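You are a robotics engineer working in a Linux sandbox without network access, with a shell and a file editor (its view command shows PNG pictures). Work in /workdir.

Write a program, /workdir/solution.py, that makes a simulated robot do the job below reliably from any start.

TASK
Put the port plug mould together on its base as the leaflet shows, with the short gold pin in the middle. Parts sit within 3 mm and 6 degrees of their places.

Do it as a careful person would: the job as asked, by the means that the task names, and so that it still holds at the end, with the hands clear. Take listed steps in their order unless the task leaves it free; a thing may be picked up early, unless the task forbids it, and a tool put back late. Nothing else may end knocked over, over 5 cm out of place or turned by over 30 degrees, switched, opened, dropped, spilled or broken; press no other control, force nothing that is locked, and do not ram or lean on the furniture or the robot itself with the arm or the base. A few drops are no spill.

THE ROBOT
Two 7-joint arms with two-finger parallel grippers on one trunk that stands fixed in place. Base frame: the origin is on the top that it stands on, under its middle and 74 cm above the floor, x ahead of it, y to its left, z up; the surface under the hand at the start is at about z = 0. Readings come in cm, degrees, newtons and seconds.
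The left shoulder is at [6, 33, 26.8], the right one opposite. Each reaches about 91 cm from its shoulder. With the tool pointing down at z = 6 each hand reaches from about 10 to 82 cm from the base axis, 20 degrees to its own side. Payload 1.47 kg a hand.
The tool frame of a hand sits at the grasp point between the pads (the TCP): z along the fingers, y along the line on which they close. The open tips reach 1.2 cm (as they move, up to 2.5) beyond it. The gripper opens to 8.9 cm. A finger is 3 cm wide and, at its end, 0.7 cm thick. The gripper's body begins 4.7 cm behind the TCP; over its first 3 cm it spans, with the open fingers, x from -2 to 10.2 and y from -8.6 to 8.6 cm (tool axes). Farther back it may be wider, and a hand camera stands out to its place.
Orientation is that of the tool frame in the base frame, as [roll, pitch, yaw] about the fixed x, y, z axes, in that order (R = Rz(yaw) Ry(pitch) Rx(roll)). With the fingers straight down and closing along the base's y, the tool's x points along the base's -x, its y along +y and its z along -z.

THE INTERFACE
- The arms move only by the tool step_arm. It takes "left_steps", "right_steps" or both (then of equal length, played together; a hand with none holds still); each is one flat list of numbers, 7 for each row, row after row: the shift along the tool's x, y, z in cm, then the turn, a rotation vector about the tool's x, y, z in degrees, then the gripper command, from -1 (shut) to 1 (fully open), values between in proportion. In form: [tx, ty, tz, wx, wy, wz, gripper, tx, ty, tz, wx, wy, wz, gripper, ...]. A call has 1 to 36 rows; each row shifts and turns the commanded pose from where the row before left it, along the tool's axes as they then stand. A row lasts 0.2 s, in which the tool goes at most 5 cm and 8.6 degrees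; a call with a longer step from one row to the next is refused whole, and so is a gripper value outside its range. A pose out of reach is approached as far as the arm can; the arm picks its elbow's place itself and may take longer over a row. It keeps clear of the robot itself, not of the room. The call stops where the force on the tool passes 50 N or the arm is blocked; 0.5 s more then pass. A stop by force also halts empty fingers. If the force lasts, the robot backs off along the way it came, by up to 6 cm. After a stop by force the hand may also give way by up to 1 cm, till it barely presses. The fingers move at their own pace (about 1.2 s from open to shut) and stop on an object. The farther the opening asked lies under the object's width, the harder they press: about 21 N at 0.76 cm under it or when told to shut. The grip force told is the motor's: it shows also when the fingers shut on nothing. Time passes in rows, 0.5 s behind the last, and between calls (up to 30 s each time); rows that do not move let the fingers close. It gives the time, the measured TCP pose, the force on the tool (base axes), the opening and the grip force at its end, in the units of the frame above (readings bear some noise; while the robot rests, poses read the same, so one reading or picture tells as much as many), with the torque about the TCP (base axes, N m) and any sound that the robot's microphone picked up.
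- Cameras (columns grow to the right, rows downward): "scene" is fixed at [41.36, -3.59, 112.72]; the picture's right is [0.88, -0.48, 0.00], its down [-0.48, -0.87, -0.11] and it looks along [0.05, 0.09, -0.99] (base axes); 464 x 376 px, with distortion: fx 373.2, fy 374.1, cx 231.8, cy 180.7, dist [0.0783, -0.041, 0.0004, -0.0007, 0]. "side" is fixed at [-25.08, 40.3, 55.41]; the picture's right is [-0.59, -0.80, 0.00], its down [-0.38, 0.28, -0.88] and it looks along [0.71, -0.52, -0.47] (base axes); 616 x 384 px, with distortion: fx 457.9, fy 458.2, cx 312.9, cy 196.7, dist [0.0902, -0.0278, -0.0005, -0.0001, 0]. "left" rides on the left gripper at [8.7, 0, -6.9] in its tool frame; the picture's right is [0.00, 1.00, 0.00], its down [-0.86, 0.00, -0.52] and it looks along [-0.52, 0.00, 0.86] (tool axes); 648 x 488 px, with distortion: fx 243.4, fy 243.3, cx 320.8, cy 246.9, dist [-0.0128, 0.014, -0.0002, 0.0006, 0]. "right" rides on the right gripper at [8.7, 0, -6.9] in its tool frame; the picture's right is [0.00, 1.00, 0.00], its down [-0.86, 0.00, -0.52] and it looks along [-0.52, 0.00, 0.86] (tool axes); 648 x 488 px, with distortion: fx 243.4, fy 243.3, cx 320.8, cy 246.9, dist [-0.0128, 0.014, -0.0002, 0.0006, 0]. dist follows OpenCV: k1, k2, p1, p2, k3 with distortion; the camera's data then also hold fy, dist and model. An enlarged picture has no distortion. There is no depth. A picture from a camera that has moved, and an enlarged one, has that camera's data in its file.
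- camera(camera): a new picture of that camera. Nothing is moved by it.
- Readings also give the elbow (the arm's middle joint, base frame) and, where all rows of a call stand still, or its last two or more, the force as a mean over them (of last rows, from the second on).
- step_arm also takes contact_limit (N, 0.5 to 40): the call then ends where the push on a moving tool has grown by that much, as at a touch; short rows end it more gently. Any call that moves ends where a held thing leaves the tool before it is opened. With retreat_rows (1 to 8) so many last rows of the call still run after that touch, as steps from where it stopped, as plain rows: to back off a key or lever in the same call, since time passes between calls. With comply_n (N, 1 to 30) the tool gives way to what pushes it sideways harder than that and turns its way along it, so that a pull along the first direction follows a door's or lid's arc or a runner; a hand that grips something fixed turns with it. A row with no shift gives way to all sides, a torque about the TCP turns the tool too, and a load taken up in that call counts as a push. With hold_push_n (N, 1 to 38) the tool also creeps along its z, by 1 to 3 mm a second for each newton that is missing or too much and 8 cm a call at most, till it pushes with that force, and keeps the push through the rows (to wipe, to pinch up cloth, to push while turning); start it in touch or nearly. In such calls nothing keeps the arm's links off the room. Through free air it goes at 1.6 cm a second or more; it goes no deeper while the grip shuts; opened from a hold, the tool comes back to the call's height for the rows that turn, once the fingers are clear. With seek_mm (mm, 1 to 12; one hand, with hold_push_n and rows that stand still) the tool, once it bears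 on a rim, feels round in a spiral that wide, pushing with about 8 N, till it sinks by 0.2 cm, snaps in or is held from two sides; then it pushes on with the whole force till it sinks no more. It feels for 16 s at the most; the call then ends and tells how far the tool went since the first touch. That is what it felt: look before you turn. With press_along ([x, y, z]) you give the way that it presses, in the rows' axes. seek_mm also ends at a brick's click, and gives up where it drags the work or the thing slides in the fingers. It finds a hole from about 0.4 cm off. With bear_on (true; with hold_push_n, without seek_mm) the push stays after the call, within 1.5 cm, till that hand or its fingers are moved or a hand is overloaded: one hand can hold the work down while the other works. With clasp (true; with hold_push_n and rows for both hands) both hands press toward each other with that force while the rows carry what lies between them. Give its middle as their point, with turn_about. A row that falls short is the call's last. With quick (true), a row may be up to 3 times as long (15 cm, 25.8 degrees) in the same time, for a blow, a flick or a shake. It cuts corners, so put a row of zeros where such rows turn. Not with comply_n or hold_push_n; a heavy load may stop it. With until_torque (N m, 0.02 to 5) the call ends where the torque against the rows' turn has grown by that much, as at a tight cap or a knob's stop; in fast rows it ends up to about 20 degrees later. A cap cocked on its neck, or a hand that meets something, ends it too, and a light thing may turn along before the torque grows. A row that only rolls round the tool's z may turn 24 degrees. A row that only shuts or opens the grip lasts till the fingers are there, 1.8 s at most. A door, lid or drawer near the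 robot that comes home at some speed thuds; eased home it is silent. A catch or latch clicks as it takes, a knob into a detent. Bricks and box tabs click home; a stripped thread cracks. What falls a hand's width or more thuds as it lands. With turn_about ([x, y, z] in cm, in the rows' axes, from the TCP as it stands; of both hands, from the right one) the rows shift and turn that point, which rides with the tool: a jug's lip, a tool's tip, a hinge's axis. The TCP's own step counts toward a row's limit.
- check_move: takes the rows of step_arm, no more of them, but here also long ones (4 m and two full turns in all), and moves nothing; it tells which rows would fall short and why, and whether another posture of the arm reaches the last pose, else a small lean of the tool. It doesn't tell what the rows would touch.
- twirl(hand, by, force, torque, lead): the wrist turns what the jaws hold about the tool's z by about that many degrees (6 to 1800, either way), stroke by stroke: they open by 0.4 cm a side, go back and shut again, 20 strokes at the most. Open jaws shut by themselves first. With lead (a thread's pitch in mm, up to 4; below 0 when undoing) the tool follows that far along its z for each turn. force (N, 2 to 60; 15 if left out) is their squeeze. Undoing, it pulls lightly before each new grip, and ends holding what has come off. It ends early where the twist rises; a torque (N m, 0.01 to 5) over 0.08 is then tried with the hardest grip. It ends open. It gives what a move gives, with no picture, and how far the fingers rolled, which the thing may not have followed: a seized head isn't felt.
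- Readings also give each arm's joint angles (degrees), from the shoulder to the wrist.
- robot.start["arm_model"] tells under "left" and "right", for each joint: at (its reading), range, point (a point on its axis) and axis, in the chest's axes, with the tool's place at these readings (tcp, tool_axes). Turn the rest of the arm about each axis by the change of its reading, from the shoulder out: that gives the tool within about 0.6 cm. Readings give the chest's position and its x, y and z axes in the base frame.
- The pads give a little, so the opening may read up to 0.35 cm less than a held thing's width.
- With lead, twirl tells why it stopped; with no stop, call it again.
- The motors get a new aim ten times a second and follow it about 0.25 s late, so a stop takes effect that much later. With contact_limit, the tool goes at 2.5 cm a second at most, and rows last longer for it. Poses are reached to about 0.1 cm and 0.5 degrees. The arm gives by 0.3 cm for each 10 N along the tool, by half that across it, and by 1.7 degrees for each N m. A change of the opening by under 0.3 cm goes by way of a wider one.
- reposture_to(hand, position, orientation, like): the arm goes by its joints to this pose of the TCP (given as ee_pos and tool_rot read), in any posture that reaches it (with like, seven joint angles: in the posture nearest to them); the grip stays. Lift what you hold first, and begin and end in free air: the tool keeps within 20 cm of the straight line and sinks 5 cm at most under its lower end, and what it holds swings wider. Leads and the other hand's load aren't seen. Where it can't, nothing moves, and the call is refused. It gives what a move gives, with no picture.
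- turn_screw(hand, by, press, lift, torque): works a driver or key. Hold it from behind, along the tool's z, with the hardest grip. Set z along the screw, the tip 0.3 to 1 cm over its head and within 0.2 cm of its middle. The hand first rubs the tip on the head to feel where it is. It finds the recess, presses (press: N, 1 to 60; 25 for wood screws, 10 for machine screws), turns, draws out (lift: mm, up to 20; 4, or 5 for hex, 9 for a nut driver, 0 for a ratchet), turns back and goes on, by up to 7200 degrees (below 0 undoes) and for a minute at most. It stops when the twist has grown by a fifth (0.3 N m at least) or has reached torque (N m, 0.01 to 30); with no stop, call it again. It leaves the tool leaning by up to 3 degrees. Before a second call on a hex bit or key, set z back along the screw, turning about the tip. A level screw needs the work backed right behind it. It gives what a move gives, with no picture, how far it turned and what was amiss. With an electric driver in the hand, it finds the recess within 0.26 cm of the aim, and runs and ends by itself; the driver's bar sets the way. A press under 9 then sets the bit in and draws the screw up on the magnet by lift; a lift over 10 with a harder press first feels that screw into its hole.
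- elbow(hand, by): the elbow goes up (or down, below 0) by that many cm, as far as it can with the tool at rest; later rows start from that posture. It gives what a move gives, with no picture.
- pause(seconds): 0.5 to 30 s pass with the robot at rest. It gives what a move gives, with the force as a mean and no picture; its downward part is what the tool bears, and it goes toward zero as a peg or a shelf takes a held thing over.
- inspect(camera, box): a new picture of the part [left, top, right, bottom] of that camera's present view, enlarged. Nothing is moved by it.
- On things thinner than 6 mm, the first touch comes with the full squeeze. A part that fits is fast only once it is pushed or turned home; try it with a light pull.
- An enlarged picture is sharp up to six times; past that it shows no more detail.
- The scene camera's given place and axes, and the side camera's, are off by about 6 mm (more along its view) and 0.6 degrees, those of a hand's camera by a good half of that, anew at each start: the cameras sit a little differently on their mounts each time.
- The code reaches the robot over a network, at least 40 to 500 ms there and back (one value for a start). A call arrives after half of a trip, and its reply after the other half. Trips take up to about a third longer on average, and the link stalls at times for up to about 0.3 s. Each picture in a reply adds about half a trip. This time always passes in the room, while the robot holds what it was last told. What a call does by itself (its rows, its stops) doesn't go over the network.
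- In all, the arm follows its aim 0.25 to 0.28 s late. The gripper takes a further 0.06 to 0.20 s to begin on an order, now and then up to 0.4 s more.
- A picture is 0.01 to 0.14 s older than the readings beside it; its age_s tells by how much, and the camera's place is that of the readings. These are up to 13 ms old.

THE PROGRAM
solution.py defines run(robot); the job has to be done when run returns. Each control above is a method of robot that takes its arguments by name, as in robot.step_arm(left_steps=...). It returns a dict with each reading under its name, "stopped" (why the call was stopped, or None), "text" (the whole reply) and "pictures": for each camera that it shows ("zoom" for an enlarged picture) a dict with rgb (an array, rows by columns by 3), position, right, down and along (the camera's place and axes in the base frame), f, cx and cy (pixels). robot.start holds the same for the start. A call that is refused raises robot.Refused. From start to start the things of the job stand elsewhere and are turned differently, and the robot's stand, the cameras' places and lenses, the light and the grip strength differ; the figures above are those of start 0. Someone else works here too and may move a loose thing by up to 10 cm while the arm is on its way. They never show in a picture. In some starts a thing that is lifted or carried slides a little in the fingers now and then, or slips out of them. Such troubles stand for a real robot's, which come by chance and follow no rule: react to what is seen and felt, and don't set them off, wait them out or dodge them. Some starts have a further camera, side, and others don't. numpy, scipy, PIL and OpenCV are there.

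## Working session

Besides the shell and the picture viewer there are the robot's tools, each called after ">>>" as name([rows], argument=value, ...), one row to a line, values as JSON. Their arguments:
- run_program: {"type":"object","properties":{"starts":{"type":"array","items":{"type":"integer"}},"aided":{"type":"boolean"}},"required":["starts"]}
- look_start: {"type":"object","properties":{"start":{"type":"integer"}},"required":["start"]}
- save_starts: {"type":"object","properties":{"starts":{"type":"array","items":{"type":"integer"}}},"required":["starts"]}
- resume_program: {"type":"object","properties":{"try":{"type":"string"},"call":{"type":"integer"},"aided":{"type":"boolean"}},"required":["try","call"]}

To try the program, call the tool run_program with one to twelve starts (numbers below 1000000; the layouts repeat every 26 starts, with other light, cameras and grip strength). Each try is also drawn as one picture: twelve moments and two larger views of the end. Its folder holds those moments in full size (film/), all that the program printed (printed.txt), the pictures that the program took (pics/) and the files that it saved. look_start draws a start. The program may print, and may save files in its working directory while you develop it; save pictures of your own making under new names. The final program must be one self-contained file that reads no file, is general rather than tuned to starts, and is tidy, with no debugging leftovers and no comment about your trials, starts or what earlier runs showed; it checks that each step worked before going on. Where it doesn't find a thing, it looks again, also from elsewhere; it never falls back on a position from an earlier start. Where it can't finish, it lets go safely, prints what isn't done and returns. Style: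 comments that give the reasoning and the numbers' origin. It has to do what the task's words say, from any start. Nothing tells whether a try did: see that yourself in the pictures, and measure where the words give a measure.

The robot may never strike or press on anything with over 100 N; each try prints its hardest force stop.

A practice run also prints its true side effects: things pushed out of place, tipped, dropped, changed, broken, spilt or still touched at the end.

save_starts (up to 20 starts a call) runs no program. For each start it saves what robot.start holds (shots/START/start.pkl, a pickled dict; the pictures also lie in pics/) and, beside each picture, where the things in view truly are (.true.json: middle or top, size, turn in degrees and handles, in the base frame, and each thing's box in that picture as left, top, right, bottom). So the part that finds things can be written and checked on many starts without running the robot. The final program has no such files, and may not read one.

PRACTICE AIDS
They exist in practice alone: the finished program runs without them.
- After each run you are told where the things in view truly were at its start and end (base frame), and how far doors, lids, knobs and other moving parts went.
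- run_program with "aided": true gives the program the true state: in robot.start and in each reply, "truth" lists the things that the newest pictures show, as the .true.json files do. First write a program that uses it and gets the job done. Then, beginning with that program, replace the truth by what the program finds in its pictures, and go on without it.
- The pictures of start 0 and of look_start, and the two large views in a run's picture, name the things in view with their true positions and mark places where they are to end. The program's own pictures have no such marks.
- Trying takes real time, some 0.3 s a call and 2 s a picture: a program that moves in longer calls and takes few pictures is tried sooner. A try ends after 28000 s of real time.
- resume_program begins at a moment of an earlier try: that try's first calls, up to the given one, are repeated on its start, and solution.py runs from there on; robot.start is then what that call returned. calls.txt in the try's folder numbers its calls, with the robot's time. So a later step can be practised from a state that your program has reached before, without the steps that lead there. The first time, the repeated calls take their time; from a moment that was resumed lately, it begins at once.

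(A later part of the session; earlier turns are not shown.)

```bash
cd /workdir; cat src/60_scene.py src/65_choose.py
```

```text
# ---------------------------------------------------------------------------
# Knowing where everything is, and getting about in it
# ---------------------------------------------------------------------------

# Upper arm upright, hand high and turned a little inward: clear of the wall and of the other arm's work.
PARKED = np.array([15.0, 0, 0, 55, 0, 115, 0])
# The most telling colours and the largest things first, so that their likes aren't taken for smaller ones.
LOOSE_KINDS = (RACK, CAVITY, COVER, RETAINER, CORE, EJECTOR, SPACER, RING, BUSH, INSERT, SPRING)
PINS = (GOLD_PIN, STEEL_PIN)


class Scene:
    def __init__(self, robot):
        self.rig = Rig(robot)
        self.chance = np.random.default_rng(0)
        self.base = Part(BASE, None)
        self.room = []
        self.loose, self.placed = [], []
        self.hand = None                 # the one at work; the other is parked
        self.held = self.hold = None     # the part in it, and how it sits there
        self.lost = {}                   # where each kind of part has lately gone missing

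    @property
    def table(self):
        """The base's pose, with y toward the wall."""
        return self.base.pose

    def things(self, *but):
        return [thing for thing in [self.base] + self.placed + self.loose if thing not in but]

    def forget(self, *parts):
        self.loose = [part for part in self.loose if part not in parts]

    def rebase(self, pose):
        """Takes a new measure of the base; what has been placed on it goes along."""
        change = pose @ inverse(self.table)
        for part in [self.base] + self.placed:
            part.pose = change @ part.pose

    # -- getting about ------------------------------------------------------

    def space(self, hand, *but, other_parked=False):
        other = HANDS[hand == "left"]
        body = self.rig.body(other)
        if other_parked:
            chain = self.rig.chains[other]
            body = [Thing(Shape(balls=np.column_stack([chain.balls(PARKED[None])[0], chain.radii]))),
                    Thing(gripper(FULL_OPENING), chain.tools(PARKED[None])[0])]
        return Space(self.rig.chains[hand], self.table, self.room, body, self.things(*but))

    def travel(self, hand, posture):
        """Takes the arm to a posture by a checked way, with the other arm parked."""
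        if posture is not PARKED:
            self.park(HANDS[hand == "left"])
            self.hand = hand
        shape = gripper(self.rig.width(hand))
        if self.held and hand == self.hand:
            shape = self.hold.laden(shape)
        route = self.space(hand).route(self.rig.posture(hand), posture, shape, self.chance)
        if route is None:
            self.rig.chains[hand].refuse(posture)
            raise Setback(f"no way for the {hand} arm")
        for via in route:
            stop = self.rig.swing(hand, via)
            if stop:
                raise Setback(stop)

    def park(self, hand):
        if length(self.rig.tool(hand)[:3, 3] - self.rig.chains[hand].tools(PARKED[None])[0, :3, 3]) > 3:
            self.travel(hand, PARKED)

    def aim_camera(self, hand, point, distance, stances):
        """Brings the hand's camera to look at the point, from the best of the stances (heading, tilt).

        At heading 0 the camera is on the hand's far side. Gives whether one of them could be reached.
        """
        rig = self.rig
        away = point - rig.chains[hand].shoulder
        tools = []
        for heading, tilt in stances:
            tool = turn("z", math.degrees(math.atan2(away[1], away[0])) + 180 + heading) @ DOWN @ turn("y", tilt)
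            lens = tool @ rig.lenses[hand]
            tools.append(shift(*(point - distance * lens[:3, 2] - lens[:3, 3])) @ tool)
        tools, shape = np.array(tools), gripper(rig.width(hand))
        space = self.space(hand, other_parked=True)
        tools = tools[space.hand_gaps(tools, shape, 2) > 0]
        options = space.postures(tools, shape, rig.posture(hand))
        try:
            if options:
                self.travel(hand, options[0][2])
        except Setback:
            return False
        return bool(options)

    # -- the fixed things ---------------------------------------------------

    def find_room(self):
        """Finds the base and the leaflet; the wall and the table's edges follow from them."""
        rig = self.rig
        views = rig.first
        for attempt in range(3):
            found = [(settle(BASE, pose, view), camera) for camera, view in views.items()
                     for pose in spots(BASE, view, (10, -50), (90, 50), 3)]
            # The hand cameras are nearer and better placed than the fixed ones, so they come first.
            found = [(f.share + (camera in HANDS), f.pose) for f, camera in found if f.share > 0.6 and f.count > 180]
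            base = max(found, key=lambda f: f[0])[1] if found else None
            leaflet = None if base is None else find_leaflet(base, [views[c] for c in views if c != "side"])
            if leaflet is not None:
                self.base.pose = base if (inverse(base) @ leaflet)[1, 3] > 0 else base @ turn("z", 180)
                self.room = [Thing(LEAFLET, leaflet @ LEAFLET_STANCE), Thing(LEAFLET_FOOT, leaflet), Thing(MAST)]
                rig.screens = self.room
                return
            # Nothing is known of the room yet, but straight up is free, and gives a wider view.
            for hand in HANDS:
                rig.line(hand, shift(z=6) @ rig.aims[hand])
            views = {camera: rig.look(camera) for camera in views}
        raise Setback("the base and the leaflet are not to be seen")

    def calibrate(self, hand):
        """Finds how the hand's camera really sits, from the base seen from all round.

        Turning the hand shows the camera's offset; leaning it and changing the distance show its tilt.
        """
        rig, views = self.rig, []
        self.park(HANDS[hand == "left"])
        rig.open(hand, FULL_OPENING)
        for aside in (0, 25):
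            for heading, tilt, distance in ((-110, 0, 27), (-55, -25, 36), (0, 0, 25), (0, 20, 38), (55, -25, 26), (110, 0, 34)):
                stances = [(heading + aside + change, tilt) for change in (0, -20, 20)]
                if self.aim_camera(hand, moved(self.table, (0, 0, 4)), distance, stances):
                    views.append(rig.look_at(hand, self.base))
            # Good fits bear out 0.74 of the edges and more.
            found = len(views) > 3 and fit_mount(self.table, views, rig.mounts[hand], self.loose)
            if found and found.share > 0.62:
                return self.rebase(found.pose)
        raise Setback(f"the {hand} camera could not be calibrated")

    # -- the loose things ---------------------------------------------------

    def missing(self):
        """The kinds of which some part is not accounted for."""
        known = [part.kind for part in self.loose + self.placed + [self.held] if part]
        wanted = [RACK] + [step.kind for step in STEPS]
        return [kind for kind in LOOSE_KINDS + PINS if known.count(kind) < wanted.count(kind)]

    def on_table(self, place):
        local = moved(inverse(self.table), place)[..., :2]
        return (local > TABLE_LOW).all(-1) & (local < TABLE_HIGH).all(-1)

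    def overlaps(self, part, depth=0.4):
        skin = moved(part.pose, part.shape.skin())
        return any(thing.distance(skin).min() < -depth or thing.distance(part.middle[None])[0] < 0
                   for thing in self.things(part) + self.room)

    def bears_out(self, part, found, view):
        """Whether the view shows the part there. True fits have 0.7 and more of their edges, false ones under 0.5."""
        return found.share > 0.6 and found.count > 20 and colour_share(part, view, self.things(part)) > 0.35

    def spot_parts(self, camera, wide=None):
        """Looks for the missing parts from where the camera is: the whole view first, then each likely spot closely."""
        if self.missing():
            wide = wide or self.rig.look(camera)
        for kind in self.missing():
            # Pins stand in the rack only.
            if kind not in PINS:
                self.spot_kind(camera, wide, kind)
        self.spot_pins(camera)

    def spot_kind(self, camera, wide, kind):
        corners = moved(self.table, grid(*zip(TABLE_LOW, TABLE_HIGH), [0]))[:, :2]
        for rough in spots(kind, wide, corners.min(0), corners.max(0), 12):
            middle = np.append(Part(kind, rough).middle[:2], 0.3)
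            if kind not in self.missing():
                return
            if not self.on_table(middle) or any(t.distance(middle[None])[0] < 0.3 for t in self.things() + self.room):
                continue
            view = self.rig.look_at(camera, Thing(kind.shape, rough), border=3)
            if view is not None:
                # A small patch of colour tells little of a part's heading.
                found = settle(kind, rough, view, self.things(), swing=15 if kind.radius > 4 else 90)
                part = Part(kind, found.pose)
                if self.bears_out(part, found, view) and not self.overlaps(part):
                    self.loose.append(part)

    def spot_pins(self, camera):
        rack = next((part for part in self.loose if part.kind is RACK), None)
        if rack is None or not set(PINS) & set(self.missing()) or not self.refit(camera, rack):
            return
        for x, y in RACK_HOLES:
            pose = rack.pose @ shift(x, y, RACK_FLOOR)
            if any(length(part.pose[:3, 3] - pose[:3, 3]) < 1 for part in self.loose):
                continue
            view = self.rig.look_at(camera, Thing(STEEL_PIN.shape, pose))
            for kind in PINS:
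                if view is not None and kind in self.missing():
                    found = settle(kind, pose, view, self.things(), radius=0.4)
                    part = Part(kind, found.pose, RACK_FLOOR)
                    if self.bears_out(part, found, view):
                        self.loose.append(part)
                        break

    def refit(self, camera, part):
        """Looks closely at a loose part. Gives whether it is there, or None if it is hidden; if gone, it is forgotten."""
        others = self.things(part)
        view = self.rig.look_at(camera, part)
        if view is None or len(outline(part, view, others)[0]) <= 20:
            return None
        found = settle(part.kind, part.resting(), view, others, radius=0.8, swing=3)
        # A part on its side shows fewer clear edges, the spring least of all.
        if found.share > 0.55 or part.rest and found.share > 0.35 and colour_share(Part(part.kind, found.pose), view, others) > 0.6:
            part.pose = found.pose
            return True
        self.lost[part.kind] = part.middle
        self.forget(part, *[pin for pin in self.loose if part.kind is RACK and pin.foot == RACK_FLOOR])
        return False

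    def check_round(self, hand, place):
        """Makes sure that the parts round a place are still where they were; one may have been moved by 10 cm."""
        wide = self.rig.look(hand)
        for part in list(self.loose):
            others = self.things(part)
            if part.distance(place[None])[0] < 20 and len(outline(part, wide, others)[0]) > 20:
                found = fit(part, [wide], freedom(xy=0.2, yaw=1), others)
                if not self.bears_out(Part(part.kind, found.pose), found, wide):
                    self.refit(hand, part)
        known = len(self.loose)
        self.spot_parts(hand, wide)
        for part in self.loose[known:]:
            if part.distance(place[None])[0] < 15:
                raise Setback(f"the {part.kind.name} has turned up in a new place")

    def look_round(self, point, distance, stances):
        """Aims the camera of the hand at work, or else the other's. Gives whether one of them got there."""
        return any(self.aim_camera(hand, point, distance, list(stances)) for hand in sorted(HANDS, key=lambda h: h != self.hand))

    def views_round(self, point, reach):
        """Pictures of all within reach of a point, from three sides and from straight above."""
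        corners = point + grid([-reach, reach], [-reach, reach], [0])
        sides = [(range(heading - 30, heading + 31, 15), (0, -15, 15)) for heading in (-100, 0, 100)] + [(range(-90, 91, 30), (-28,))]
        views = [self.rig.look(self.hand, corners) for side in sides if self.look_round(point, 28, list(itertools.product(*side)))]
        return [view for view in views if view]

    def examine(self, point):
        """Looks for the missing parts round a place, however they may have come to rest: widely, then each closely."""
        views = self.views_round(point, 11)
        for kind in self.missing():
            while views and kind in self.missing():
                part, merit = best_guess(kind, views, self.things(), point, 11, self.chance)
                log('EXAMINE wide', kind.name, _p(part.pose), f'{merit:.2f}', len(views))
                close = merit > 0.88 and self.views_round(part.middle, kind.size + 1.5)
                if close:
                    part, merit = best_guess(kind, close, self.things(), part.middle, 2, self.chance)
                    log('EXAMINE close', kind.name, _p(part.pose), f'{merit:.2f}', len(close), 'foot', part.foot)
                if not close or merit < 1.15:
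                    break
                self.loose.append(part)

    def odd_spot(self, kind, wide, examined):
        """Where the view shows something unknown that is like the kind, away from the places examined; or None."""
        traces = Traces(wide, self.things())
        places = moved(self.table, grid(*[spaced(low, high, 0.4) for low, high in zip(TABLE_LOW, TABLE_HIGH)], [0.5]))
        pixels, inside = wide.project(places)
        x, y = pixels[inside].astype(int).T
        places = places[inside][traces.patches(kind)[y, x, 0] == 1]
        for other in examined:
            places = places[length(places - other) > 8]
        if len(places):
            pose, rating = hunt(kind, [traces], places * (1, 1, 0), self.chance)[0]
            log('ODD', kind.name, _p(pose), f'{rating:.2f}')
            if rating > 0.8:
                return moved(pose, kind.middle)
        return None

    def survey(self, kind=None):
        """Looks over the table, from one place after another, till every part is found, or all of this kind.

        The search for one kind begins where it went missing, allows for a fall, and goes round a second time from nearer by.
        """
        # Over the table's middle and its ends, then round the mast, which hides much.
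        stations = [*moved(self.table, [(0, 5, 0), (30, 0, 0), (-30, 0, 0), (40, 20, 0), (-40, 20, 0), (40, -20, 0),
                                        (-40, -20, 0)]), *np.array([(8, 0, 0), (0, 12, 0), (0, -12, 0)])]
        likely, examined = [], []
        if kind in self.lost:
            likely = [self.lost.pop(kind) * (1, 1, 0), self.table[:3, 3]]
            stations = sorted(stations + likely[:1], key=lambda station: length(station - likely[0]))

        def done():
            return kind not in self.missing() if kind else not self.missing()

        for (distance, tilts), station in itertools.product([(48, (-25, -10)), (34, (10, 25))][:2 if kind else 1], stations):
            if not done() and self.look_round(station, distance, list(itertools.product(range(-120, 121, 30), tilts))):
                wide = self.rig.look(self.hand)
                self.spot_parts(self.hand, wide)
                for point in [None, *likely, None] if kind else ():
                    point = self.odd_spot(kind, wide, examined) if point is None and not done() else point
                    if not done() and point is not None and all(length(point * (1, 1, 0) - other) > 6 for other in examined):
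                        examined.append(point * (1, 1, 0))
                        self.examine(point * (1, 1, 0) + (0, 0, 2))


# ---------------------------------------------------------------------------
# Choosing how to get a part to its seat
# ---------------------------------------------------------------------------

class Move:
    """What to do next with a part. After the visit up it is seated, or set down by the visit down, or drawn along a way."""

    def __init__(self, part, up, down=None, way=None, cost=0.0):
        self.part, self.up, self.down, self.way, self.cost = part, up, down, way, cost


class Planner(Scene):
    def visit(self, hand, part, poses, hold, but=(), **options):
        if part and part.fallen:
            # A fallen part lies close to what it rests on or has rolled against.
            options = {"margin": 0.1, "plays": (0.75, 0.45, 0.25), **options}
        space = self.space(hand, part, *but, other_parked=True)
        return best_visit(space, hand, self.rig.posture(hand), poses, hold, **options)

    def step_for(self, part):
        return next(step for step in STEPS[len(self.placed):] if step.kind is part.kind)

    def seat_visit(self, hand, step, hold, but=()):
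        """The way to set a part on its seat from that hold, or None; but are things that will be gone by then."""
        # Only the bush and the ring stand clear of pins and pillars; all else is held from the long sides.
        yaws = range(0, 360, 30 if step.kind in (BUSH, RING) else 180)
        seats = [self.table @ flat(step.x, 0, yaw, step.foot) for yaw in yaws]
        return self.visit(hand, None, seats, hold, but, margin=0.05, plays=(0.4,), plumb=True)

    def free_places(self, hand, part):
        """A few new places for the part, well apart, with room for the fingers, and handy for this arm."""
        room = max(part.kind.radius, part.kind.height / 2) + 3
        spans = [np.arange(low + room + 5, high - room - 5, 2) for low, high in zip(TABLE_LOW, TABLE_HIGH)]
        places = moved(self.table, grid(*spans, [0.2]))
        feet = [Thing(Shape(rods=[(*chain.shoulder[:2], 12, 0, 30)])) for chain in self.rig.chains.values()]
        gaps = np.min([thing.distance(places) for thing in self.things(part)]
                      + [thing.distance(places) - 4 for thing in self.room + feet], 0) - room
        # The arm is most at ease about 48 cm from its shoulder; the nearer the base, the shorter the carry.
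        costs = (np.abs(length(places[:, :2] - self.rig.chains[hand].shoulder[:2]) - 48)
                 + 0.3 * length(places - self.table[:3, 3]) - 2 * np.minimum(gaps, 4))
        chosen = [part.middle[:2]]
        for place in places[gaps > 0][np.argsort(costs[gaps > 0]), :2]:
            if len(chosen) <= 5 and length(place - chosen).min() > 10:
                chosen.append(place)
        return chosen[1:]

    def table_visit(self, hand, part, hold, rest=0, anyhow=False):
        """The way to set the part down from that hold in that rest, or None.

        Unless any way will do, it must be possible to take it from there to its seat, or to its next rest.
        """
        kind = part.kind
        fall = max(TIP_CLEARANCE - moved(hold.tool(kind.rests[rest]), gripper(hold.width + 1).corners())[:, 2].min(), 0)
        for place in self.free_places(hand, part) if fall < FALL + 0.15 else ():
            poses = [flat(*place, yaw) @ kind.rests[rest] for yaw in range(0, 360, 20)]
            if rest and not anyhow:
                onward = [self.visit(hand, part, poses, later) for later in turning_holds(kind, rest)[1][:3]]
                poses = [twin for visit in onward if visit for twin in Part(kind, visit.pose).twins()]
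            visit = poses and self.visit(hand, part, [shift(z=fall) @ pose for pose in poses], hold)
            if visit and (rest or anyhow or self.plan(part, False, shift(z=-fall) @ visit.pose)):
                return visit
        return None

    def plan(self, part, by_table, pose=None, chance=None):
        """The move that takes a standing part to its seat, or first to a better place on the table; or None.

        pose is where an earlier move would leave the part; with chance, any posture may take it up.
        """
        resting = part if pose is None else Part(part.kind, pose)
        gone = [other for other in self.loose if other is part or other.astray]
        for rank, group in enumerate(holds(part.kind)):
            options = []
            for hold, hand in itertools.product(group, HANDS):
                up = self.visit(hand, resting, resting.twins(), hold, [part], chance=chance)
                down = up and (self.table_visit(hand, part, hold) if by_table else self.seat_visit(hand, self.step_for(part), hold, gone))
                if down:
                    # A change of hands takes a little longer.
                    cost = 3 * rank + up.cost + down.cost + (hand != self.hand)
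                    options.append(Move(part, up, down if by_table else None, cost=cost))
            if options:
                return min(options, key=lambda move: move.cost)
        return None

    def carry(self, part, hold, rest, chance):
        """The move that takes a part in this hold and sets it down in that rest, or None."""
        for hand in sorted(HANDS, key=lambda hand: hand != self.hand):
            up = self.visit(hand, part, part.twins(), hold, chance=chance)
            down = up and self.table_visit(hand, part, hold, rest)
            if down:
                return Move(part, up, down)
        return None

    def plan_turn(self, part, chance):
        """A move that turns a part that has tipped over a quarter turn toward standing, or None."""
        rest, turning = turning_holds(part.kind, part.rest) if part.rest else (0, [])
        return next(filter(None, (self.carry(part, hold, rest, chance) for hold in turning)), None)

    def plan_rescue(self, part, chance):
        """A move that takes a fallen part, as it is, to where there is room to work on it; or None."""
        space, tried = self.space(self.hand, part, other_parked=True), []
        for hold in rescue_holds(part.kind, part.rest) if part.fallen else ():
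            tools = hold.tool(part.twins())
            # Where the arm can't reach one hold, it won't reach its near likes either.
            like = sum(length(twist(hold.pose @ inverse(other.pose))) < 5 for other in tried)
            if like < 3 and space.hand_gaps(tools, gripper(hold.width + 0.5), 0.1).max() > 0:
                move = self.carry(part, hold, part.rest, chance)
                if move:
                    return move
                tried.append(hold)
        return None

    def drag_ways(self, part):
        """A few free shifts along the table after which the part can be taken up."""
        pose, ways = part.resting(), []
        inward = math.degrees(math.atan2(*(self.table - pose)[1::-1, 3]))
        skin, others = moved(pose, part.shape.skin()), self.things(part) + self.room
        for distance, aside in itertools.product((6, 10, 14, 19), (0, 25, -25, 50, -50, 75, -75, 100, -100)):
            way = moved(turn("z", inward + aside), (distance, 0, 0))
            swept = np.vstack([skin + way * share for share in spaced(0, 1, 1 / distance)])
            gaps = np.min([thing.distance(swept) for thing in others], 0)
            # The way must keep 0.6 cm from all else, or as much as the part has now.
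            if len(ways) < 5 and gaps.min() > min(0.6, gaps[:len(skin)].min() - 0.1) and self.on_table(swept).all():
                # One cm short must do as well, since the part lags a little.
                short = flat(*(pose[:3, 3] + way * (1 - 1 / distance))[:2], yaw_of(pose))
                if any(self.plan(part, by_table, short) for by_table in (False, True)):
                    ways.append(way)
        return ways

    def plan_drag(self, part, chance):
        """A move that draws a flat part, by pressing on its top, to where it can be taken up; or None."""
        ways = self.drag_ways(part) if part.kind.radius > 2 * part.kind.height and lean_of(part.pose) < 45 else []
        # The tips may press anywhere along a plate, the nearer its middle the better.
        end = max(part.shape.corners()[:, 0].max() - 2.5, 0)
        for along, tilt, hand in itertools.product(dict.fromkeys((0, end, -end)), (0, 25, -25, 45, 60), HANDS):
            hold, space = pressing_hold(part.kind, tilt), self.space(hand, part, other_parked=True)
            poses, shape = [part.resting() @ flat(along, 0, yaw) for yaw in range(0, 360, 15)], gripper(hold.width)
            while poses and ways:
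                visit = best_visit(space, hand, self.rig.posture(hand), poses, hold, plays=(0,), chance=chance)
                if visit is None:
                    break
                tool = hold.tool(visit.pose)
                low = space.follow(visit.posture, [shift(*visit.knee) @ tool, tool], shape)
                for way in ways if low is not None else ():
                    line = np.array([shift(*(way * share)) @ tool for share in spaced(0, 1, 0.1)])
                    if space.hand_gaps(line, shape, 0.25).min() > 0 and space.follow(low, line[2::2], shape) is not None:
                        return Move(part, visit, way=way)
                poses = [pose for pose in poses if not np.array_equal(pose, visit.pose)]
        return None

    def best_move(self, parts, chance, may_seat=True):
        """The best move with one of these parts: the fewer moves are left to its seat, the better."""
        standing = [part for part in parts if not part.fallen]
        for by_table in (False, True) if may_seat else (True,):
            options = [self.plan(part, by_table, chance=chance) for part in standing]
            if any(options):
                return min(filter(None, options), key=lambda move: move.cost)
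        moves = (plan(part, chance) for plan in (self.plan_turn, self.plan_rescue, self.plan_drag) for part in parts)
        return next(filter(None, moves), None)

    def choose(self, step):
        """The next move toward this step: with one of its parts, or first with another that is astray or in the way."""
        strays = sorted((part for part in self.loose if part.astray and part.kind is not RACK), key=lambda part: -part.heights().max())
        for chance, stray in itertools.product((None, self.chance), strays):
            move = self.best_move([stray], chance)
            if move:
                return move
        parts = [part for part in self.loose if part.kind is step.kind]
        # Nothing is seated over a part that has come to rest on the mould.
        blocking = [stray for stray in strays if (np.abs(moved(inverse(self.table), stray.middle)[:2]) < (8, 3.5)).all()]
        parts = blocking or parts
        near = sorted(((min(other.distance(part.middle[None])[0] for part in parts), i, other)
                       for i, other in enumerate(self.loose) if other not in parts and other.kind is not RACK and other.foot != RACK_FLOOR))
        for chance in (None, self.chance):
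            move = None if blocking else self.best_move(parts, chance)
            for gap, _, other in near[:3]:
                if move is None and gap < 18:
                    self.forget(other)
                    helps = self.best_move(parts, chance, not blocking)
                    self.loose.append(other)
                    move = helps and self.best_move([other], None, may_seat=False)
            if move:
                return move
        raise Setback(f"no way to take up the {parts[0].kind.name}")
```

```bash
cd /workdir; cat src/70_hands.py src/80_job.py; cat dev/exp9.py dev/debug.py
```

```text
# ---------------------------------------------------------------------------
# Handling: taking a part up, setting it down, drawing it along, and seating it
# ---------------------------------------------------------------------------

TOUCH = 4                # N: well over the force readings' noise of about 1 N
# Where to try a part that has landed on a rim. The bores leave 0.5 mm all round, and the hand scatters by as much.
TAPS = [moved(turn("z", 137.5 * n), (0.04 * math.sqrt(n), 0, 0)) for n in range(14)]


class Handler(Planner):
    def __init__(self, robot):
        super().__init__(robot)
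        self.below = None    # while the hand is down on a visit: that visit, and the tool pose at its end

    def move(self, goal):
        """A move through what should be free air, which ends at a touch."""
        stop = self.rig.line(self.hand, goal, contact_limit=TOUCH)
        if stop:
            raise Setback(stop)
        self.rig.sample(self.hand)

    def back_out(self):
        """Leaves a visit by the way that was checked for it."""
        if self.below:
            (visit, end), self.below = self.below, None
            rig, hand = self.rig, self.hand
            rise = end[2, 3] + visit.knee[2] - rig.aims[hand][2, 3]
            stop = rise > 0.1 and rig.line(hand, shift(*visit.knee * rise / visit.knee[2]) @ rig.aims[hand], pace=0.5)
            if not stop and rise > -0.5 and length((rig.aims[hand] - shift(*visit.knee) @ end)[:2, 3]) > 1:
                stop = rig.line(hand, shift(*visit.knee) @ end)
            stop = stop or rig.line(hand, shift(*visit.high) @ end)
            if stop:
                self.below = visit, end
                raise Setback(stop)

    def come_down(self, part, visit):
        """Brings the open hand to the knee over a loose part, looking again on the way. Gives the tool pose below."""
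        rig, hand = self.rig, visit.hand
        # The visit's pose may be one of the part's twins, or a spot on its top.
        twin = inverse(part.resting()) @ visit.pose
        self.park(HANDS[hand == "left"])
        rig.open(hand, visit.opening)
        self.travel(hand, visit.posture)
        self.check_round(hand, part.middle)
        for at_knee in (False, True):
            if part not in self.loose or self.refit(hand, part) is False:
                raise Setback(f"the {part.kind.name} is not where it was")
            self.below = visit, visit.hold.tool(part.pose @ twin)
            if not at_knee:
                self.move(shift(*visit.knee) @ self.below[1])
        return self.below[1]

    def take(self, part, visit):
        rig, hand = self.rig, visit.hand
        end = self.come_down(part, visit)
        self.move(end)
        self.forget(part)
        part.pose = end @ visit.hold.pose
        view = rig.look_at(hand, part)
        found = fit(part, [view], freedom(xy=0.1, yaw=0.5), self.things())
        self.held, self.hold = part, Hold(part.kind, inverse(rig.tool(hand)) @ found.pose, visit.hold.width)
        # The pads bring the part to their middle.
        self.hold.pose[1, 3] -= moved(self.hold.pose, part.kind.middle)[1]
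        rig.open(hand, 0)
        log('gripped', part.kind.name, rig.width(hand), rig.now[hand + '_gripper_force'], self.hold.pose[:3,3]-visit.hold.pose[:3,3])
        self.check_grip()
        self.below = visit, rig.aims[hand]
        self.back_out()
        self.see_held()

    def check_grip(self):
        if self.held and abs(self.rig.width(self.hand) - self.hold.width) > 0.4:
            raise Setback(f"the {self.held.kind.name} is not in the fingers")

    def see_held(self):
        """Measures how the part sits in the fingers."""
        self.check_grip()
        rig, part, hold = self.rig, self.held, self.hold
        view = rig.look_at(self.hand, Thing(part.shape, rig.tool(self.hand) @ hold.pose))
        tool = rig.tool(self.hand)
        part.pose = tool @ hold.pose
        found = fit_held(part, view, tool, self.things())
        log('hold', (inverse(tool) @ found.pose - hold.pose)[:3, 3], twist(inverse(tool) @ found.pose @ inverse(hold.pose)), f'{found.share:.2f}', 'SLID' if found.share < 0.55 or length((found.pose - part.pose)[:3, 3]) > 0.12 else '')
        part.pose, hold.pose = found.pose, inverse(tool) @ found.pose

    def let_go(self, opening):
        self.held.pose = self.rig.tool(self.hand) @ self.hold.pose
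        self.held = None
        self.rig.open(self.hand, opening)
        self.below = self.below[0], self.rig.tool(self.hand)
        self.back_out()

    def set_down(self, visit):
        """Sets the held part on the table."""
        rig, hand, part = self.rig, self.hand, self.held
        self.travel(hand, visit.posture)
        self.see_held()
        self.check_round(hand, visit.pose[:3, 3])
        self.below = visit, self.hold.tool(visit.pose)
        self.move(shift(*visit.knee) @ self.below[1])
        self.see_held()
        self.move(shift(z=0.5) @ self.hold.tool(visit.pose))
        # The table takes the part's weight first, so a light push shows that it is down.
        rig.line(hand, shift(z=-1) @ rig.aims[hand], pace=0.15, contact_limit=TOUCH)
        self.check_grip()
        self.let_go(visit.opening)
        rest = part.kind.rests[Part(part.kind, visit.pose).rest]
        part.pose, part.foot = flat(*part.middle[:2], yaw_of(part.pose @ inverse(rest))) @ rest, 0.0
        self.loose.append(part)
        self.refit(hand, part)

    def drag(self, part, visit, way):
        """Presses on a flat part and draws it along. The finger tips hold much better than the table, at 0.35."""
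        rig, hand = self.rig, visit.hand
        end = self.come_down(part, visit)
        self.move(shift(z=0.3) @ end)
        rig.line(hand, shift(z=-1.2) @ rig.aims[hand], pace=0.15, contact_limit=TOUCH)
        start, down = rig.tool(hand), (-rig.aims[hand][2, :3]).tolist()
        rig.line(hand, shift(*way) @ rig.aims[hand], pace=0.4, hold_push_n=7, press_along=down)
        part.pose = shift(*(rig.tool(hand) - start)[:2, 3]) @ part.pose
        # The push has left the arm's own aim under the hand, and only a free hand shows where it is.
        rig.line(hand, shift(z=1.2) @ rig.aims[hand], pace=0.5)
        rig.sample(hand)
        self.back_out()
        if self.refit(hand, part) is False:
            self.spot_parts(hand)

    def host_of(self, step):
        return next(part for part in [self.base] + self.placed if part.kind is step.host)

    def see_mould(self, host):
        """Measures the base and the host anew, since each posture has its own small error. Gives the picture."""
        view = self.rig.look_at(self.hand, host)
        for thing in dict.fromkeys((self.base, host)) if view else ():
            others = self.things(thing) + [self.held] * bool(self.held)
            found = fit(thing, [view], freedom(xy=0.1, z=0.03, yaw=0.3), others)
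            if found.share > 0.6 and found.count > 20:
                if thing is self.base:
                    self.rebase(found.pose)
                thing.pose = found.pose
        return view

    def line_up(self, step, visit):
        """The tool pose that has the held part on its seat, from new pictures of both."""
        host = self.host_of(step)
        self.see_held()
        self.see_mould(host)
        seat = moved(host.pose, (step.x, 0, step.foot - host.foot))
        # The visit says which way round; the planned ways are multiples of 30 degrees.
        yaw = yaw_of(host.pose) + 30 * round(yaw_of(inverse(self.table) @ visit.pose) / 30)
        end = self.hold.tool(flat(*seat[:2], yaw, seat[2]))
        self.below = visit, end
        return end

    def seat(self, step, visit):
        """Lines the held part up over its seat, from high up and again from nearby, and sets it there."""
        planned = moved(self.hold.tool(visit.pose), (0, 0, -10))
        self.travel(self.hand, visit.posture)
        for rise in (1.2, 0.3):
            end = self.line_up(step, visit)
            # A part that has only slid down leaves the hand more room; one that has swung shifts the hand's body.
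            if length((moved(end, (0, 0, -10)) - planned)[:2]) > 0.6:
                raise Setback(f"the {step.kind.name} has swung, so the hand's way must be checked again")
            self.move(shift(z=step.entry - step.foot + rise) @ end)
        self.push_home(step, visit, end)
        self.let_go(visit.opening)

    def push_home(self, step, visit, end):
        """Lowers the part till it bears on its seat. Where it catches, it is lifted a little and tried again."""
        rig, hand = self.rig, self.hand
        tare, depth, is_pin = rig.felt(hand), step.entry - step.foot, step.kind in PINS

        def lower(aim, height, pace, limit):
            """Gives how high over its seat the part stays, and the aim that a push from the side asks for, if any."""
            stop = rig.line(hand, shift(z=height) @ aim, pace=pace, contact_limit=limit)
            push = (rig.felt(hand) - tare)[:2]
            self.check_grip()
            off = (rig.tool(hand) - end)[:3, 3]
            log('lowered', step.kind.name, _p(inverse(self.table) @ rig.tool(hand) @ self.hold.pose), 'off', off[:2], f'left {off[2]:.2f} of {depth:.1f}', bool(stop), rig.now[hand + '_force'] - tare)
            return off[2], [shift(*off[:2] + 0.04 * push / length(push)) @ end] if length(push) > 1.5 else []

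        # At the entry it may meet a rim or a loose pin's tip, so the push is light.
        aim = end
        for tap in TAPS:
            left, asked = lower(aim, max(depth - 0.5, -0.25), 0.2, TOUCH if is_pin else 7)
            if left < depth - 0.22:
                break
            if is_pin and 0 < left - depth < 0.3:
                self.correct_depth(left - depth)
            rig.line(hand, shift(z=0.3) @ rig.aims[hand])
            end = self.line_up(step, visit)
            aim = next(iter(asked), shift(*tap) @ end)
            rig.line(hand, shift(z=depth + 0.3) @ aim)
        else:
            raise Setback(f"the {step.kind.name} doesn't go in")
        # A pin's head is home by now. Other parts only rub from here on, or catch 0.8 cm or more over their seats.
        aim = next(iter(asked), aim)
        for tap in TAPS[1:9]:
            if is_pin:
                return
            left, asked = lower(aim, -0.25, 0.5, 12)
            if left < 0.35:
                return
            rig.line(hand, shift(z=0.3) @ rig.aims[hand])
            aim = next(iter(asked), shift(*tap) @ end)
            rig.line(hand, shift(z=left + 0.3) @ aim)
        raise Setback(f"the {step.kind.name} doesn't go home")

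    def correct_depth(self, lower):
        """Touch has shown the held part to hang lower than thought: it is that much farther along the line of sight."""
        foot = self.hold.pose[:3, 3]
        sight = foot - (self.rig.lenses[self.hand] @ self.rig.mounts[self.hand])[:3, 3]
        self.hold.pose = shift(*sight * lower / -(sight @ self.hold.pose[:3, 2])) @ self.hold.pose

    def see_seated(self, step):
        """The part, if the hand's camera shows it on its seat."""
        host = self.host_of(step)
        view = self.see_mould(host)
        if view is None:
            return None
        part = Part(step.kind, host.pose @ shift(step.x, 0, step.foot - host.foot), step.foot)
        found = fit(part, [view], freedom(xy=0.1, z=0.03 * step.kind.radius, yaw=0 if step.kind.round else 1), self.things())
        log('seated', part.kind.name, (inverse(part.pose) @ found.pose)[:3, 3], found.share, found.count, colour_share(Part(part.kind, found.pose), view, self.things()))
        return Part(step.kind, found.pose, step.foot) if found.share > 0.55 and length((found.pose - part.pose)[:3, 3]) < 0.25 else None

    def find_seated(self, step):
        """The part, if it is on its seat as seen from where the hand is, or else from one of two sides."""
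        seat, part = moved(self.table, (step.x, 0, step.foot)), self.see_seated(step)
        for headings in (range(-120, 0, 30), range(30, 121, 30)):
            if not part and self.aim_camera(self.hand, seat, 25, [(heading, 0) for heading in headings]):
                part = self.see_seated(step)
        if not part:
            self.lost.setdefault(step.kind, seat)
        return part


# ---------------------------------------------------------------------------
# The job
# ---------------------------------------------------------------------------

class Job(Handler):
    def __init__(self, robot):
        super().__init__(robot)
        self.released = None    # where a part has just left the fingers, unless it was set on the table
        self.tries = 0          # to seat the part from its present hold
        self.searches = 0       # for the next step's part, in vain

    def prepare(self):
        self.find_room()
        # The arm farther from the wall has more room, so it comes last and stays for the survey.
        for hand in sorted(HANDS, key=lambda hand: -moved(inverse(self.table), self.rig.chains[hand].shoulder)[1]):
            self.calibrate(hand)
        self.survey()

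    def advance(self):
        """Does the next thing that the job needs."""
        step = STEPS[len(self.placed)]
        self.lost = {kind: place for kind, place in self.lost.items() if kind in self.missing()}
        if self.held:
            self.tries += 1
            visit = self.held.kind is step.kind and self.tries <= 3 and self.seat_visit(self.hand, step, self.hold)
            if not visit:
                return self.put_away()
            self.seat(step, visit)
            self.released = visit.pose[:3, 3]
        elif self.released is not None:
            self.review(step)
        elif self.lost:
            self.survey(next(iter(self.lost)))
        elif not any(part.kind is step.kind for part in self.loose):
            self.searches += 1
            if self.searches > 1:
                raise Stuck(f"the {step.kind.name} is not to be found")
            self.survey(step.kind)
        else:
            self.searches = 0
            self.fetch(step)

    def fetch(self, step):
        for part in self.loose:
            # The search for a part may show it on its seat after all.
            if part.kind is step.kind and length(moved(inverse(self.table), part.pose[:3, 3]) - (step.x, 0, step.foot)) < 0.2:
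                if part.slant < 2 and not part.rest and (part.kind.round or abs(wrapped(yaw_of(inverse(self.table) @ part.pose), 180)) < 2):
                    self.forget(part)
                    part.pose = self.table @ flat(step.x, 0, 0, step.foot)
                    part.foot = step.foot
                    return self.placed.append(part)
        move = self.choose(step)
        log('=== MOVE', move.part.kind.name, move.up.hand, _p(move.part.pose), 'rest', move.part.rest, 'tool', _p(move.up.hold.tool(move.up.pose)), 'drag' if move.way is not None else ('put', _p(move.down.pose)) if move.down else 'seat')
        if move.way is not None:
            return self.drag(move.part, move.up, move.way)
        # A part that is bound for the table is not to be tried on its seat.
        self.tries = 3 * bool(move.down)
        self.take(move.part, move.up)
        if move.down:
            self.set_down(self.visit(self.hand, None, [move.down.pose], self.hold) or move.down)

    def put_away(self):
        """Sets the held part down, to be taken afresh."""
        for anyhow, rest in itertools.product((False, True), range(len(self.held.kind.rests))):
            visit = self.table_visit(self.hand, self.held, self.hold, rest, anyhow)
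            if visit:
                return self.set_down(visit)
        raise Setback(f"no place to set the {self.held.kind.name} down")

    def review(self, step):
        """After a part has left the fingers: finds out how far the mould really is."""
        near, self.released = length(self.released[:2] - self.table[:2, 3]) < 10, None
        part = near and step.kind in self.missing() and self.find_seated(step)
        if part:
            self.placed.append(part)
        # The pins stand loose till the retainer plate is on, so any of them may have been knocked over.
        if self.placed and self.placed[-1].kind in PINS:
            pins, self.placed = self.placed[1:], self.placed[:1]
            self.loose += pins
            for its_step, pin in zip(STEPS[1:], pins):
                self.forget(pin)
                pin = pin if pin is part else self.find_seated(its_step)
                # One that would stand in the way of a missing one must come out again.
                if pin:
                    (self.placed if its_step is STEPS[len(self.placed)] else self.loose).append(pin)

    def recover(self):
        """After a setback: takes note of a part that has left the fingers, and gets the hand clear."""
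        self.rig.rest()
        try:
            self.check_grip()
        except Setback:
            self.released = self.lost[self.held.kind] = self.rig.tool(self.hand)[:3, 3]
            self.held = None
            # Shut fingers might still catch on it.
            self.rig.open(self.hand, self.below[0].opening if self.below else FULL_OPENING)
        self.back_out()

    def assemble(self):
        """A step takes three to ten actions, a fall some more; it is given up when they bring no progress."""
        reasons, farthest = [], 0
        while len(self.placed) < len(STEPS):
            if len(self.placed) > farthest:
                reasons, farthest = [], len(self.placed)
            reasons.append(None)
            try:
                self.advance()
            except Setback as setback:
                reasons[-1] = str(setback)
                log('SETBACK', setback); print('setback', STEPS[len(self.placed)].kind.name, str(setback)[:100])
                for _ in range(2):
                    with contextlib.suppress(Setback):
                        self.recover()
                        break
            if len(reasons) > 70 or reasons[-1] and reasons.count(reasons[-1]) > 7:
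                raise Stuck(reasons[-1] or "too many moves have come to nothing")

    def finish(self):
        """Leaves the hands empty and clear."""
        for action in (self.recover, lambda: self.held and self.put_away(), *[functools.partial(self.park, hand) for hand in HANDS]):
            with contextlib.suppress(Setback):
                action()


def run(robot):
    job = Job(robot)
    try:
        job.prepare()
        job.assemble()
    except (Setback, Stuck) as setback:
        print(f"Stopped: {setback}. Not fitted: {', '.join(step.kind.name for step in STEPS[len(job.placed):])}.")
    else:
        print("The mould is put together.")
    if job.hand:
        job.finish()
# ---- experiment: the whole job, with parts let go on purpose on the way (starts 1000..1999 only) ----
_START=int(_os.getcwd().split('start')[-1].split('_')[0]); _RNG=np.random.default_rng(_START); _JOB=[None]; _DROPS=[0,{}]
_NAMES={'cavity plate':CAVITY,'core insert':INSERT,'core plate':CORE,'cover plate':COVER,'ejector pin':STEEL_PIN,'ejector plate':EJECTOR,'locating ring':RING,'retainer plate':RETAINER,'return spring':SPRING,'spacer block':SPACER,'sprue bush':BUSH,'sprue puller':GOLD_PIN}
_ji=Job.__init__
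def _j(s,robot): _ji(s,robot); _JOB[0]=s
Job.__init__=_j
def _truth(kind,tag='TRUTH'):
    for t in _RIG[0].robot.__dict__.get('truth',[]):
        if _NAMES.get(t['name']) is kind: log('NOTE',tag,t['name'],t['centre'],'tilt',t.get('tilt'),'yaw',t.get('yaw'),t.get('foot_top_z'))
_travel=Scene.travel
def _t(s,hand,posture):
    k=len(s.placed)
    if 1000<=_START<2000 and s.held and hand==s.hand and posture is not PARKED and not _DROPS[1].get(k) and _RNG.random()<0.3:
        _DROPS[1][k]=1; rig=s.rig; shape=s.hold.laden(gripper(rig.width(hand))); start=rig.posture(hand)
        route=s.space(hand).route(start,posture,shape,s.chance)
        if route:
            u=1 if _RNG.random()<0.3 else _RNG.uniform(0.05,0.95); at=u*len(route); i=min(int(at),len(route)-1)
            for via in route[:i]: rig.swing(hand,via)
            a=([start]+route)[i]; rig.swing(hand,a+(route[i]-a)*(at-i))
            if u==1 and _RNG.random()<0.6: rig.line(hand,shift(*_RNG.normal(size=2)*0.8,-1.5)@rig.aims[hand])
            log('NOTE DROP',s.held.kind.name,f'u{u:.2f}',_p(rig.tool(hand))); print('DROP',s.held.kind.name,f'u{u:.2f}')
            rig.open(hand,s.hold.width+2.5); rig.open(hand,0)
    return _travel(s,hand,posture)
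Scene.travel=_t
_survey=Scene.survey
def _sv(s,kind=None):
    log('NOTE SURVEY',kind and kind.name,{k.name:v for k,v in s.lost.items()})
    _survey(s,kind)
    if kind:
        log('NOTE FOUND',[(_p(p.pose),p.middle,p.rest,round(p.slant),round(p.foot,2)) for p in s.loose if p.kind is kind]); _truth(kind)
        _dump(dict(loose=s.loose,placed=s.placed,base=s.base,room=s.room,hand=s.hand),f'state{_N[0]:04d}.pkl')
Scene.survey=_sv
# ---- development only: logging ----
import time as _time, pickle as _pickle, os as _os, sys as _sys
np.set_printoptions(precision=2,suppress=True,linewidth=200)
_LOG=open('log.txt','w'); _os.makedirs('fits',exist_ok=True); _N=[0,0]; _RIG=[None]
def log(*a):
    print(f'[{_N[0]} t{_RIG[0].now["time"] if _RIG[0] else 0:.0f} c{_time.process_time():.0f}]',*a,file=_LOG,flush=True)
def _p(T): return f'({T[0,3]:.2f},{T[1,3]:.2f},{T[2,3]:.2f} yaw{yaw_of(T):.1f} lean{min(lean_of(T),180-lean_of(T)):.1f})'
class _Spy:
    def __init__(s,robot): s.r=robot; s.start=robot.start; s.Refused=robot.Refused
    def __getattr__(s,name):
        f=getattr(s.r,name)
        def call(**k):
            _N[0]+=1
            try: r=f(**k)
            except s.r.Refused as e:
                log("REFUSED",name,e,np.round(k.get("like",0))); raise
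            odd={a:b for a,b in r.items() if a not in s.start and 'mean force' not in a and 'joints allow' not in a and 'stopped' not in a and b is not None}
            if odd and name not in('camera','inspect'): log('  reply',odd)
            if r.get('truth'): s.truth=r['truth']
            return r
        return call
_init=Rig.__init__
def _i(s,robot): _init(s,_Spy(robot)); _RIG[0]=s
Rig.__init__=_i
_rows=Rig.rows
def _r(s,hand,poses,**k):
    stop=_rows(s,hand,poses,**k); T=s.tool(hand); n=s.now
    log(f'rows {hand[0]} n{len(poses)}',k or '',_p(T),'off',T[:3,3]-poses[-1][:3,3],twist(T@inverse(poses[-1])),'F',n[hand+'_force'],'w',n[hand+'_gripper_width'],'q',s.posture(hand).round(0).astype(int),(stop or '')[:110])
    return stop
Rig.rows=_r
_swing=Rig.swing
def _s(s,hand,goal,*a):
    n=_N[0]; stop=_swing(s,hand,goal,*a); T=s.tool(hand)
    log(f'swing {hand[0]} x{_N[0]-n}',_p(T),'off',T[:3,3]-s.aims[hand][:3,3],'q',s.posture(hand).round(0).astype(int),'dq',(s.posture(hand)-goal).round(0).astype(int),'F',s.now[hand+'_force'],'w',s.now[hand+'_gripper_width'],stop or '')
    return stop
Rig.swing=_s
_look=Rig.look
def _l(s,camera,points=None):
    v=_look(s,camera,points)
    if v is not None: v.n=_N[0]; v.cam=camera; v.readings={k:x for k,x in s.now.items() if k not in('pictures','text','truth','arm_model')}; v.mount=s.mounts[camera].copy()
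    if v is not None: _pickle.dump((v.cam,v.readings,v.mount,v.told),open(f'fits/{v.n:04d}.pkl','wb'))
    return v
Rig.look=_l
_fit=fit
def _name(shape): return next((k.name for k in [BASE,RACK]+[s.kind for s in STEPS] if k.shape is shape),'other').replace(' ','_')
def fit(thing,views,loose,others=(),reach=0.3,about=None,mount=None):
    f=_fit(thing,views,loose,others,reach,about,mount)
    log('fit',_name(thing.shape),[getattr(v,'n',0) for v in views],_p(f.pose),'d',f.pose[:3,3]-thing.pose[:3,3],twist(f.pose@inverse(thing.pose)),f'share {f.share:.2f} n{f.count}',*((mount[:3,3],twist(mount)) if mount is not None else ()))
    if len(views)==1 and getattr(views[0],'n',0):
        v=views[0]; im=v.rgb.copy(); P,uv,n=outline(Thing(thing.shape,f.pose),v,others)
        if len(P):
            g,ok=nearest_edges(v,uv,n,2)
            for p,o in zip(uv,ok&(abs(g)<1.2)): cv2.circle(im,(int(p[0]*16),int(p[1]*16)),20,(0,255,0) if o else (255,0,255),-1,cv2.LINE_AA,4)
        _N[1]+=1; cv2.putText(im,f'{v.n} {_name(thing.shape)} {f.share:.2f}',(5,24),0,0.8,(255,255,0),2)
        cv2.imwrite(f'fits/{v.n:04d}_{_N[1]:04d}_{_name(thing.shape)}.jpg',im[...,::-1])
    return f
class _P(_pickle.Pickler):
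    def __init__(s,f):
        super().__init__(f); G=globals(); s.ids={id(v):k for k,v in G.items() if isinstance(v,(Kind,Shape)) or (isinstance(v,type) and v.__module__==Kind.__module__)}
        s.ids.update({id(v.shape):k+'.shape' for k,v in G.items() if isinstance(v,Kind)}); s.ids.update({id(x):f'STEPS[{i}]' for i,x in enumerate(STEPS)})
    def persistent_id(s,o): return 'None' if isinstance(o,_Spy) else s.ids.get(id(o))
class _U(_pickle.Unpickler):
    def persistent_load(s,k): return eval(k,globals())
def _vs(s): d=dict(s.__dict__); d.update(_slopes={},_colours=None,_covered=None); return d
View.__getstate__=_vs
def _dump(o,name):
    with open(name,'wb') as f: _P(f).dump(o)
def _load(name): return _U(open(name,'rb')).load()
```

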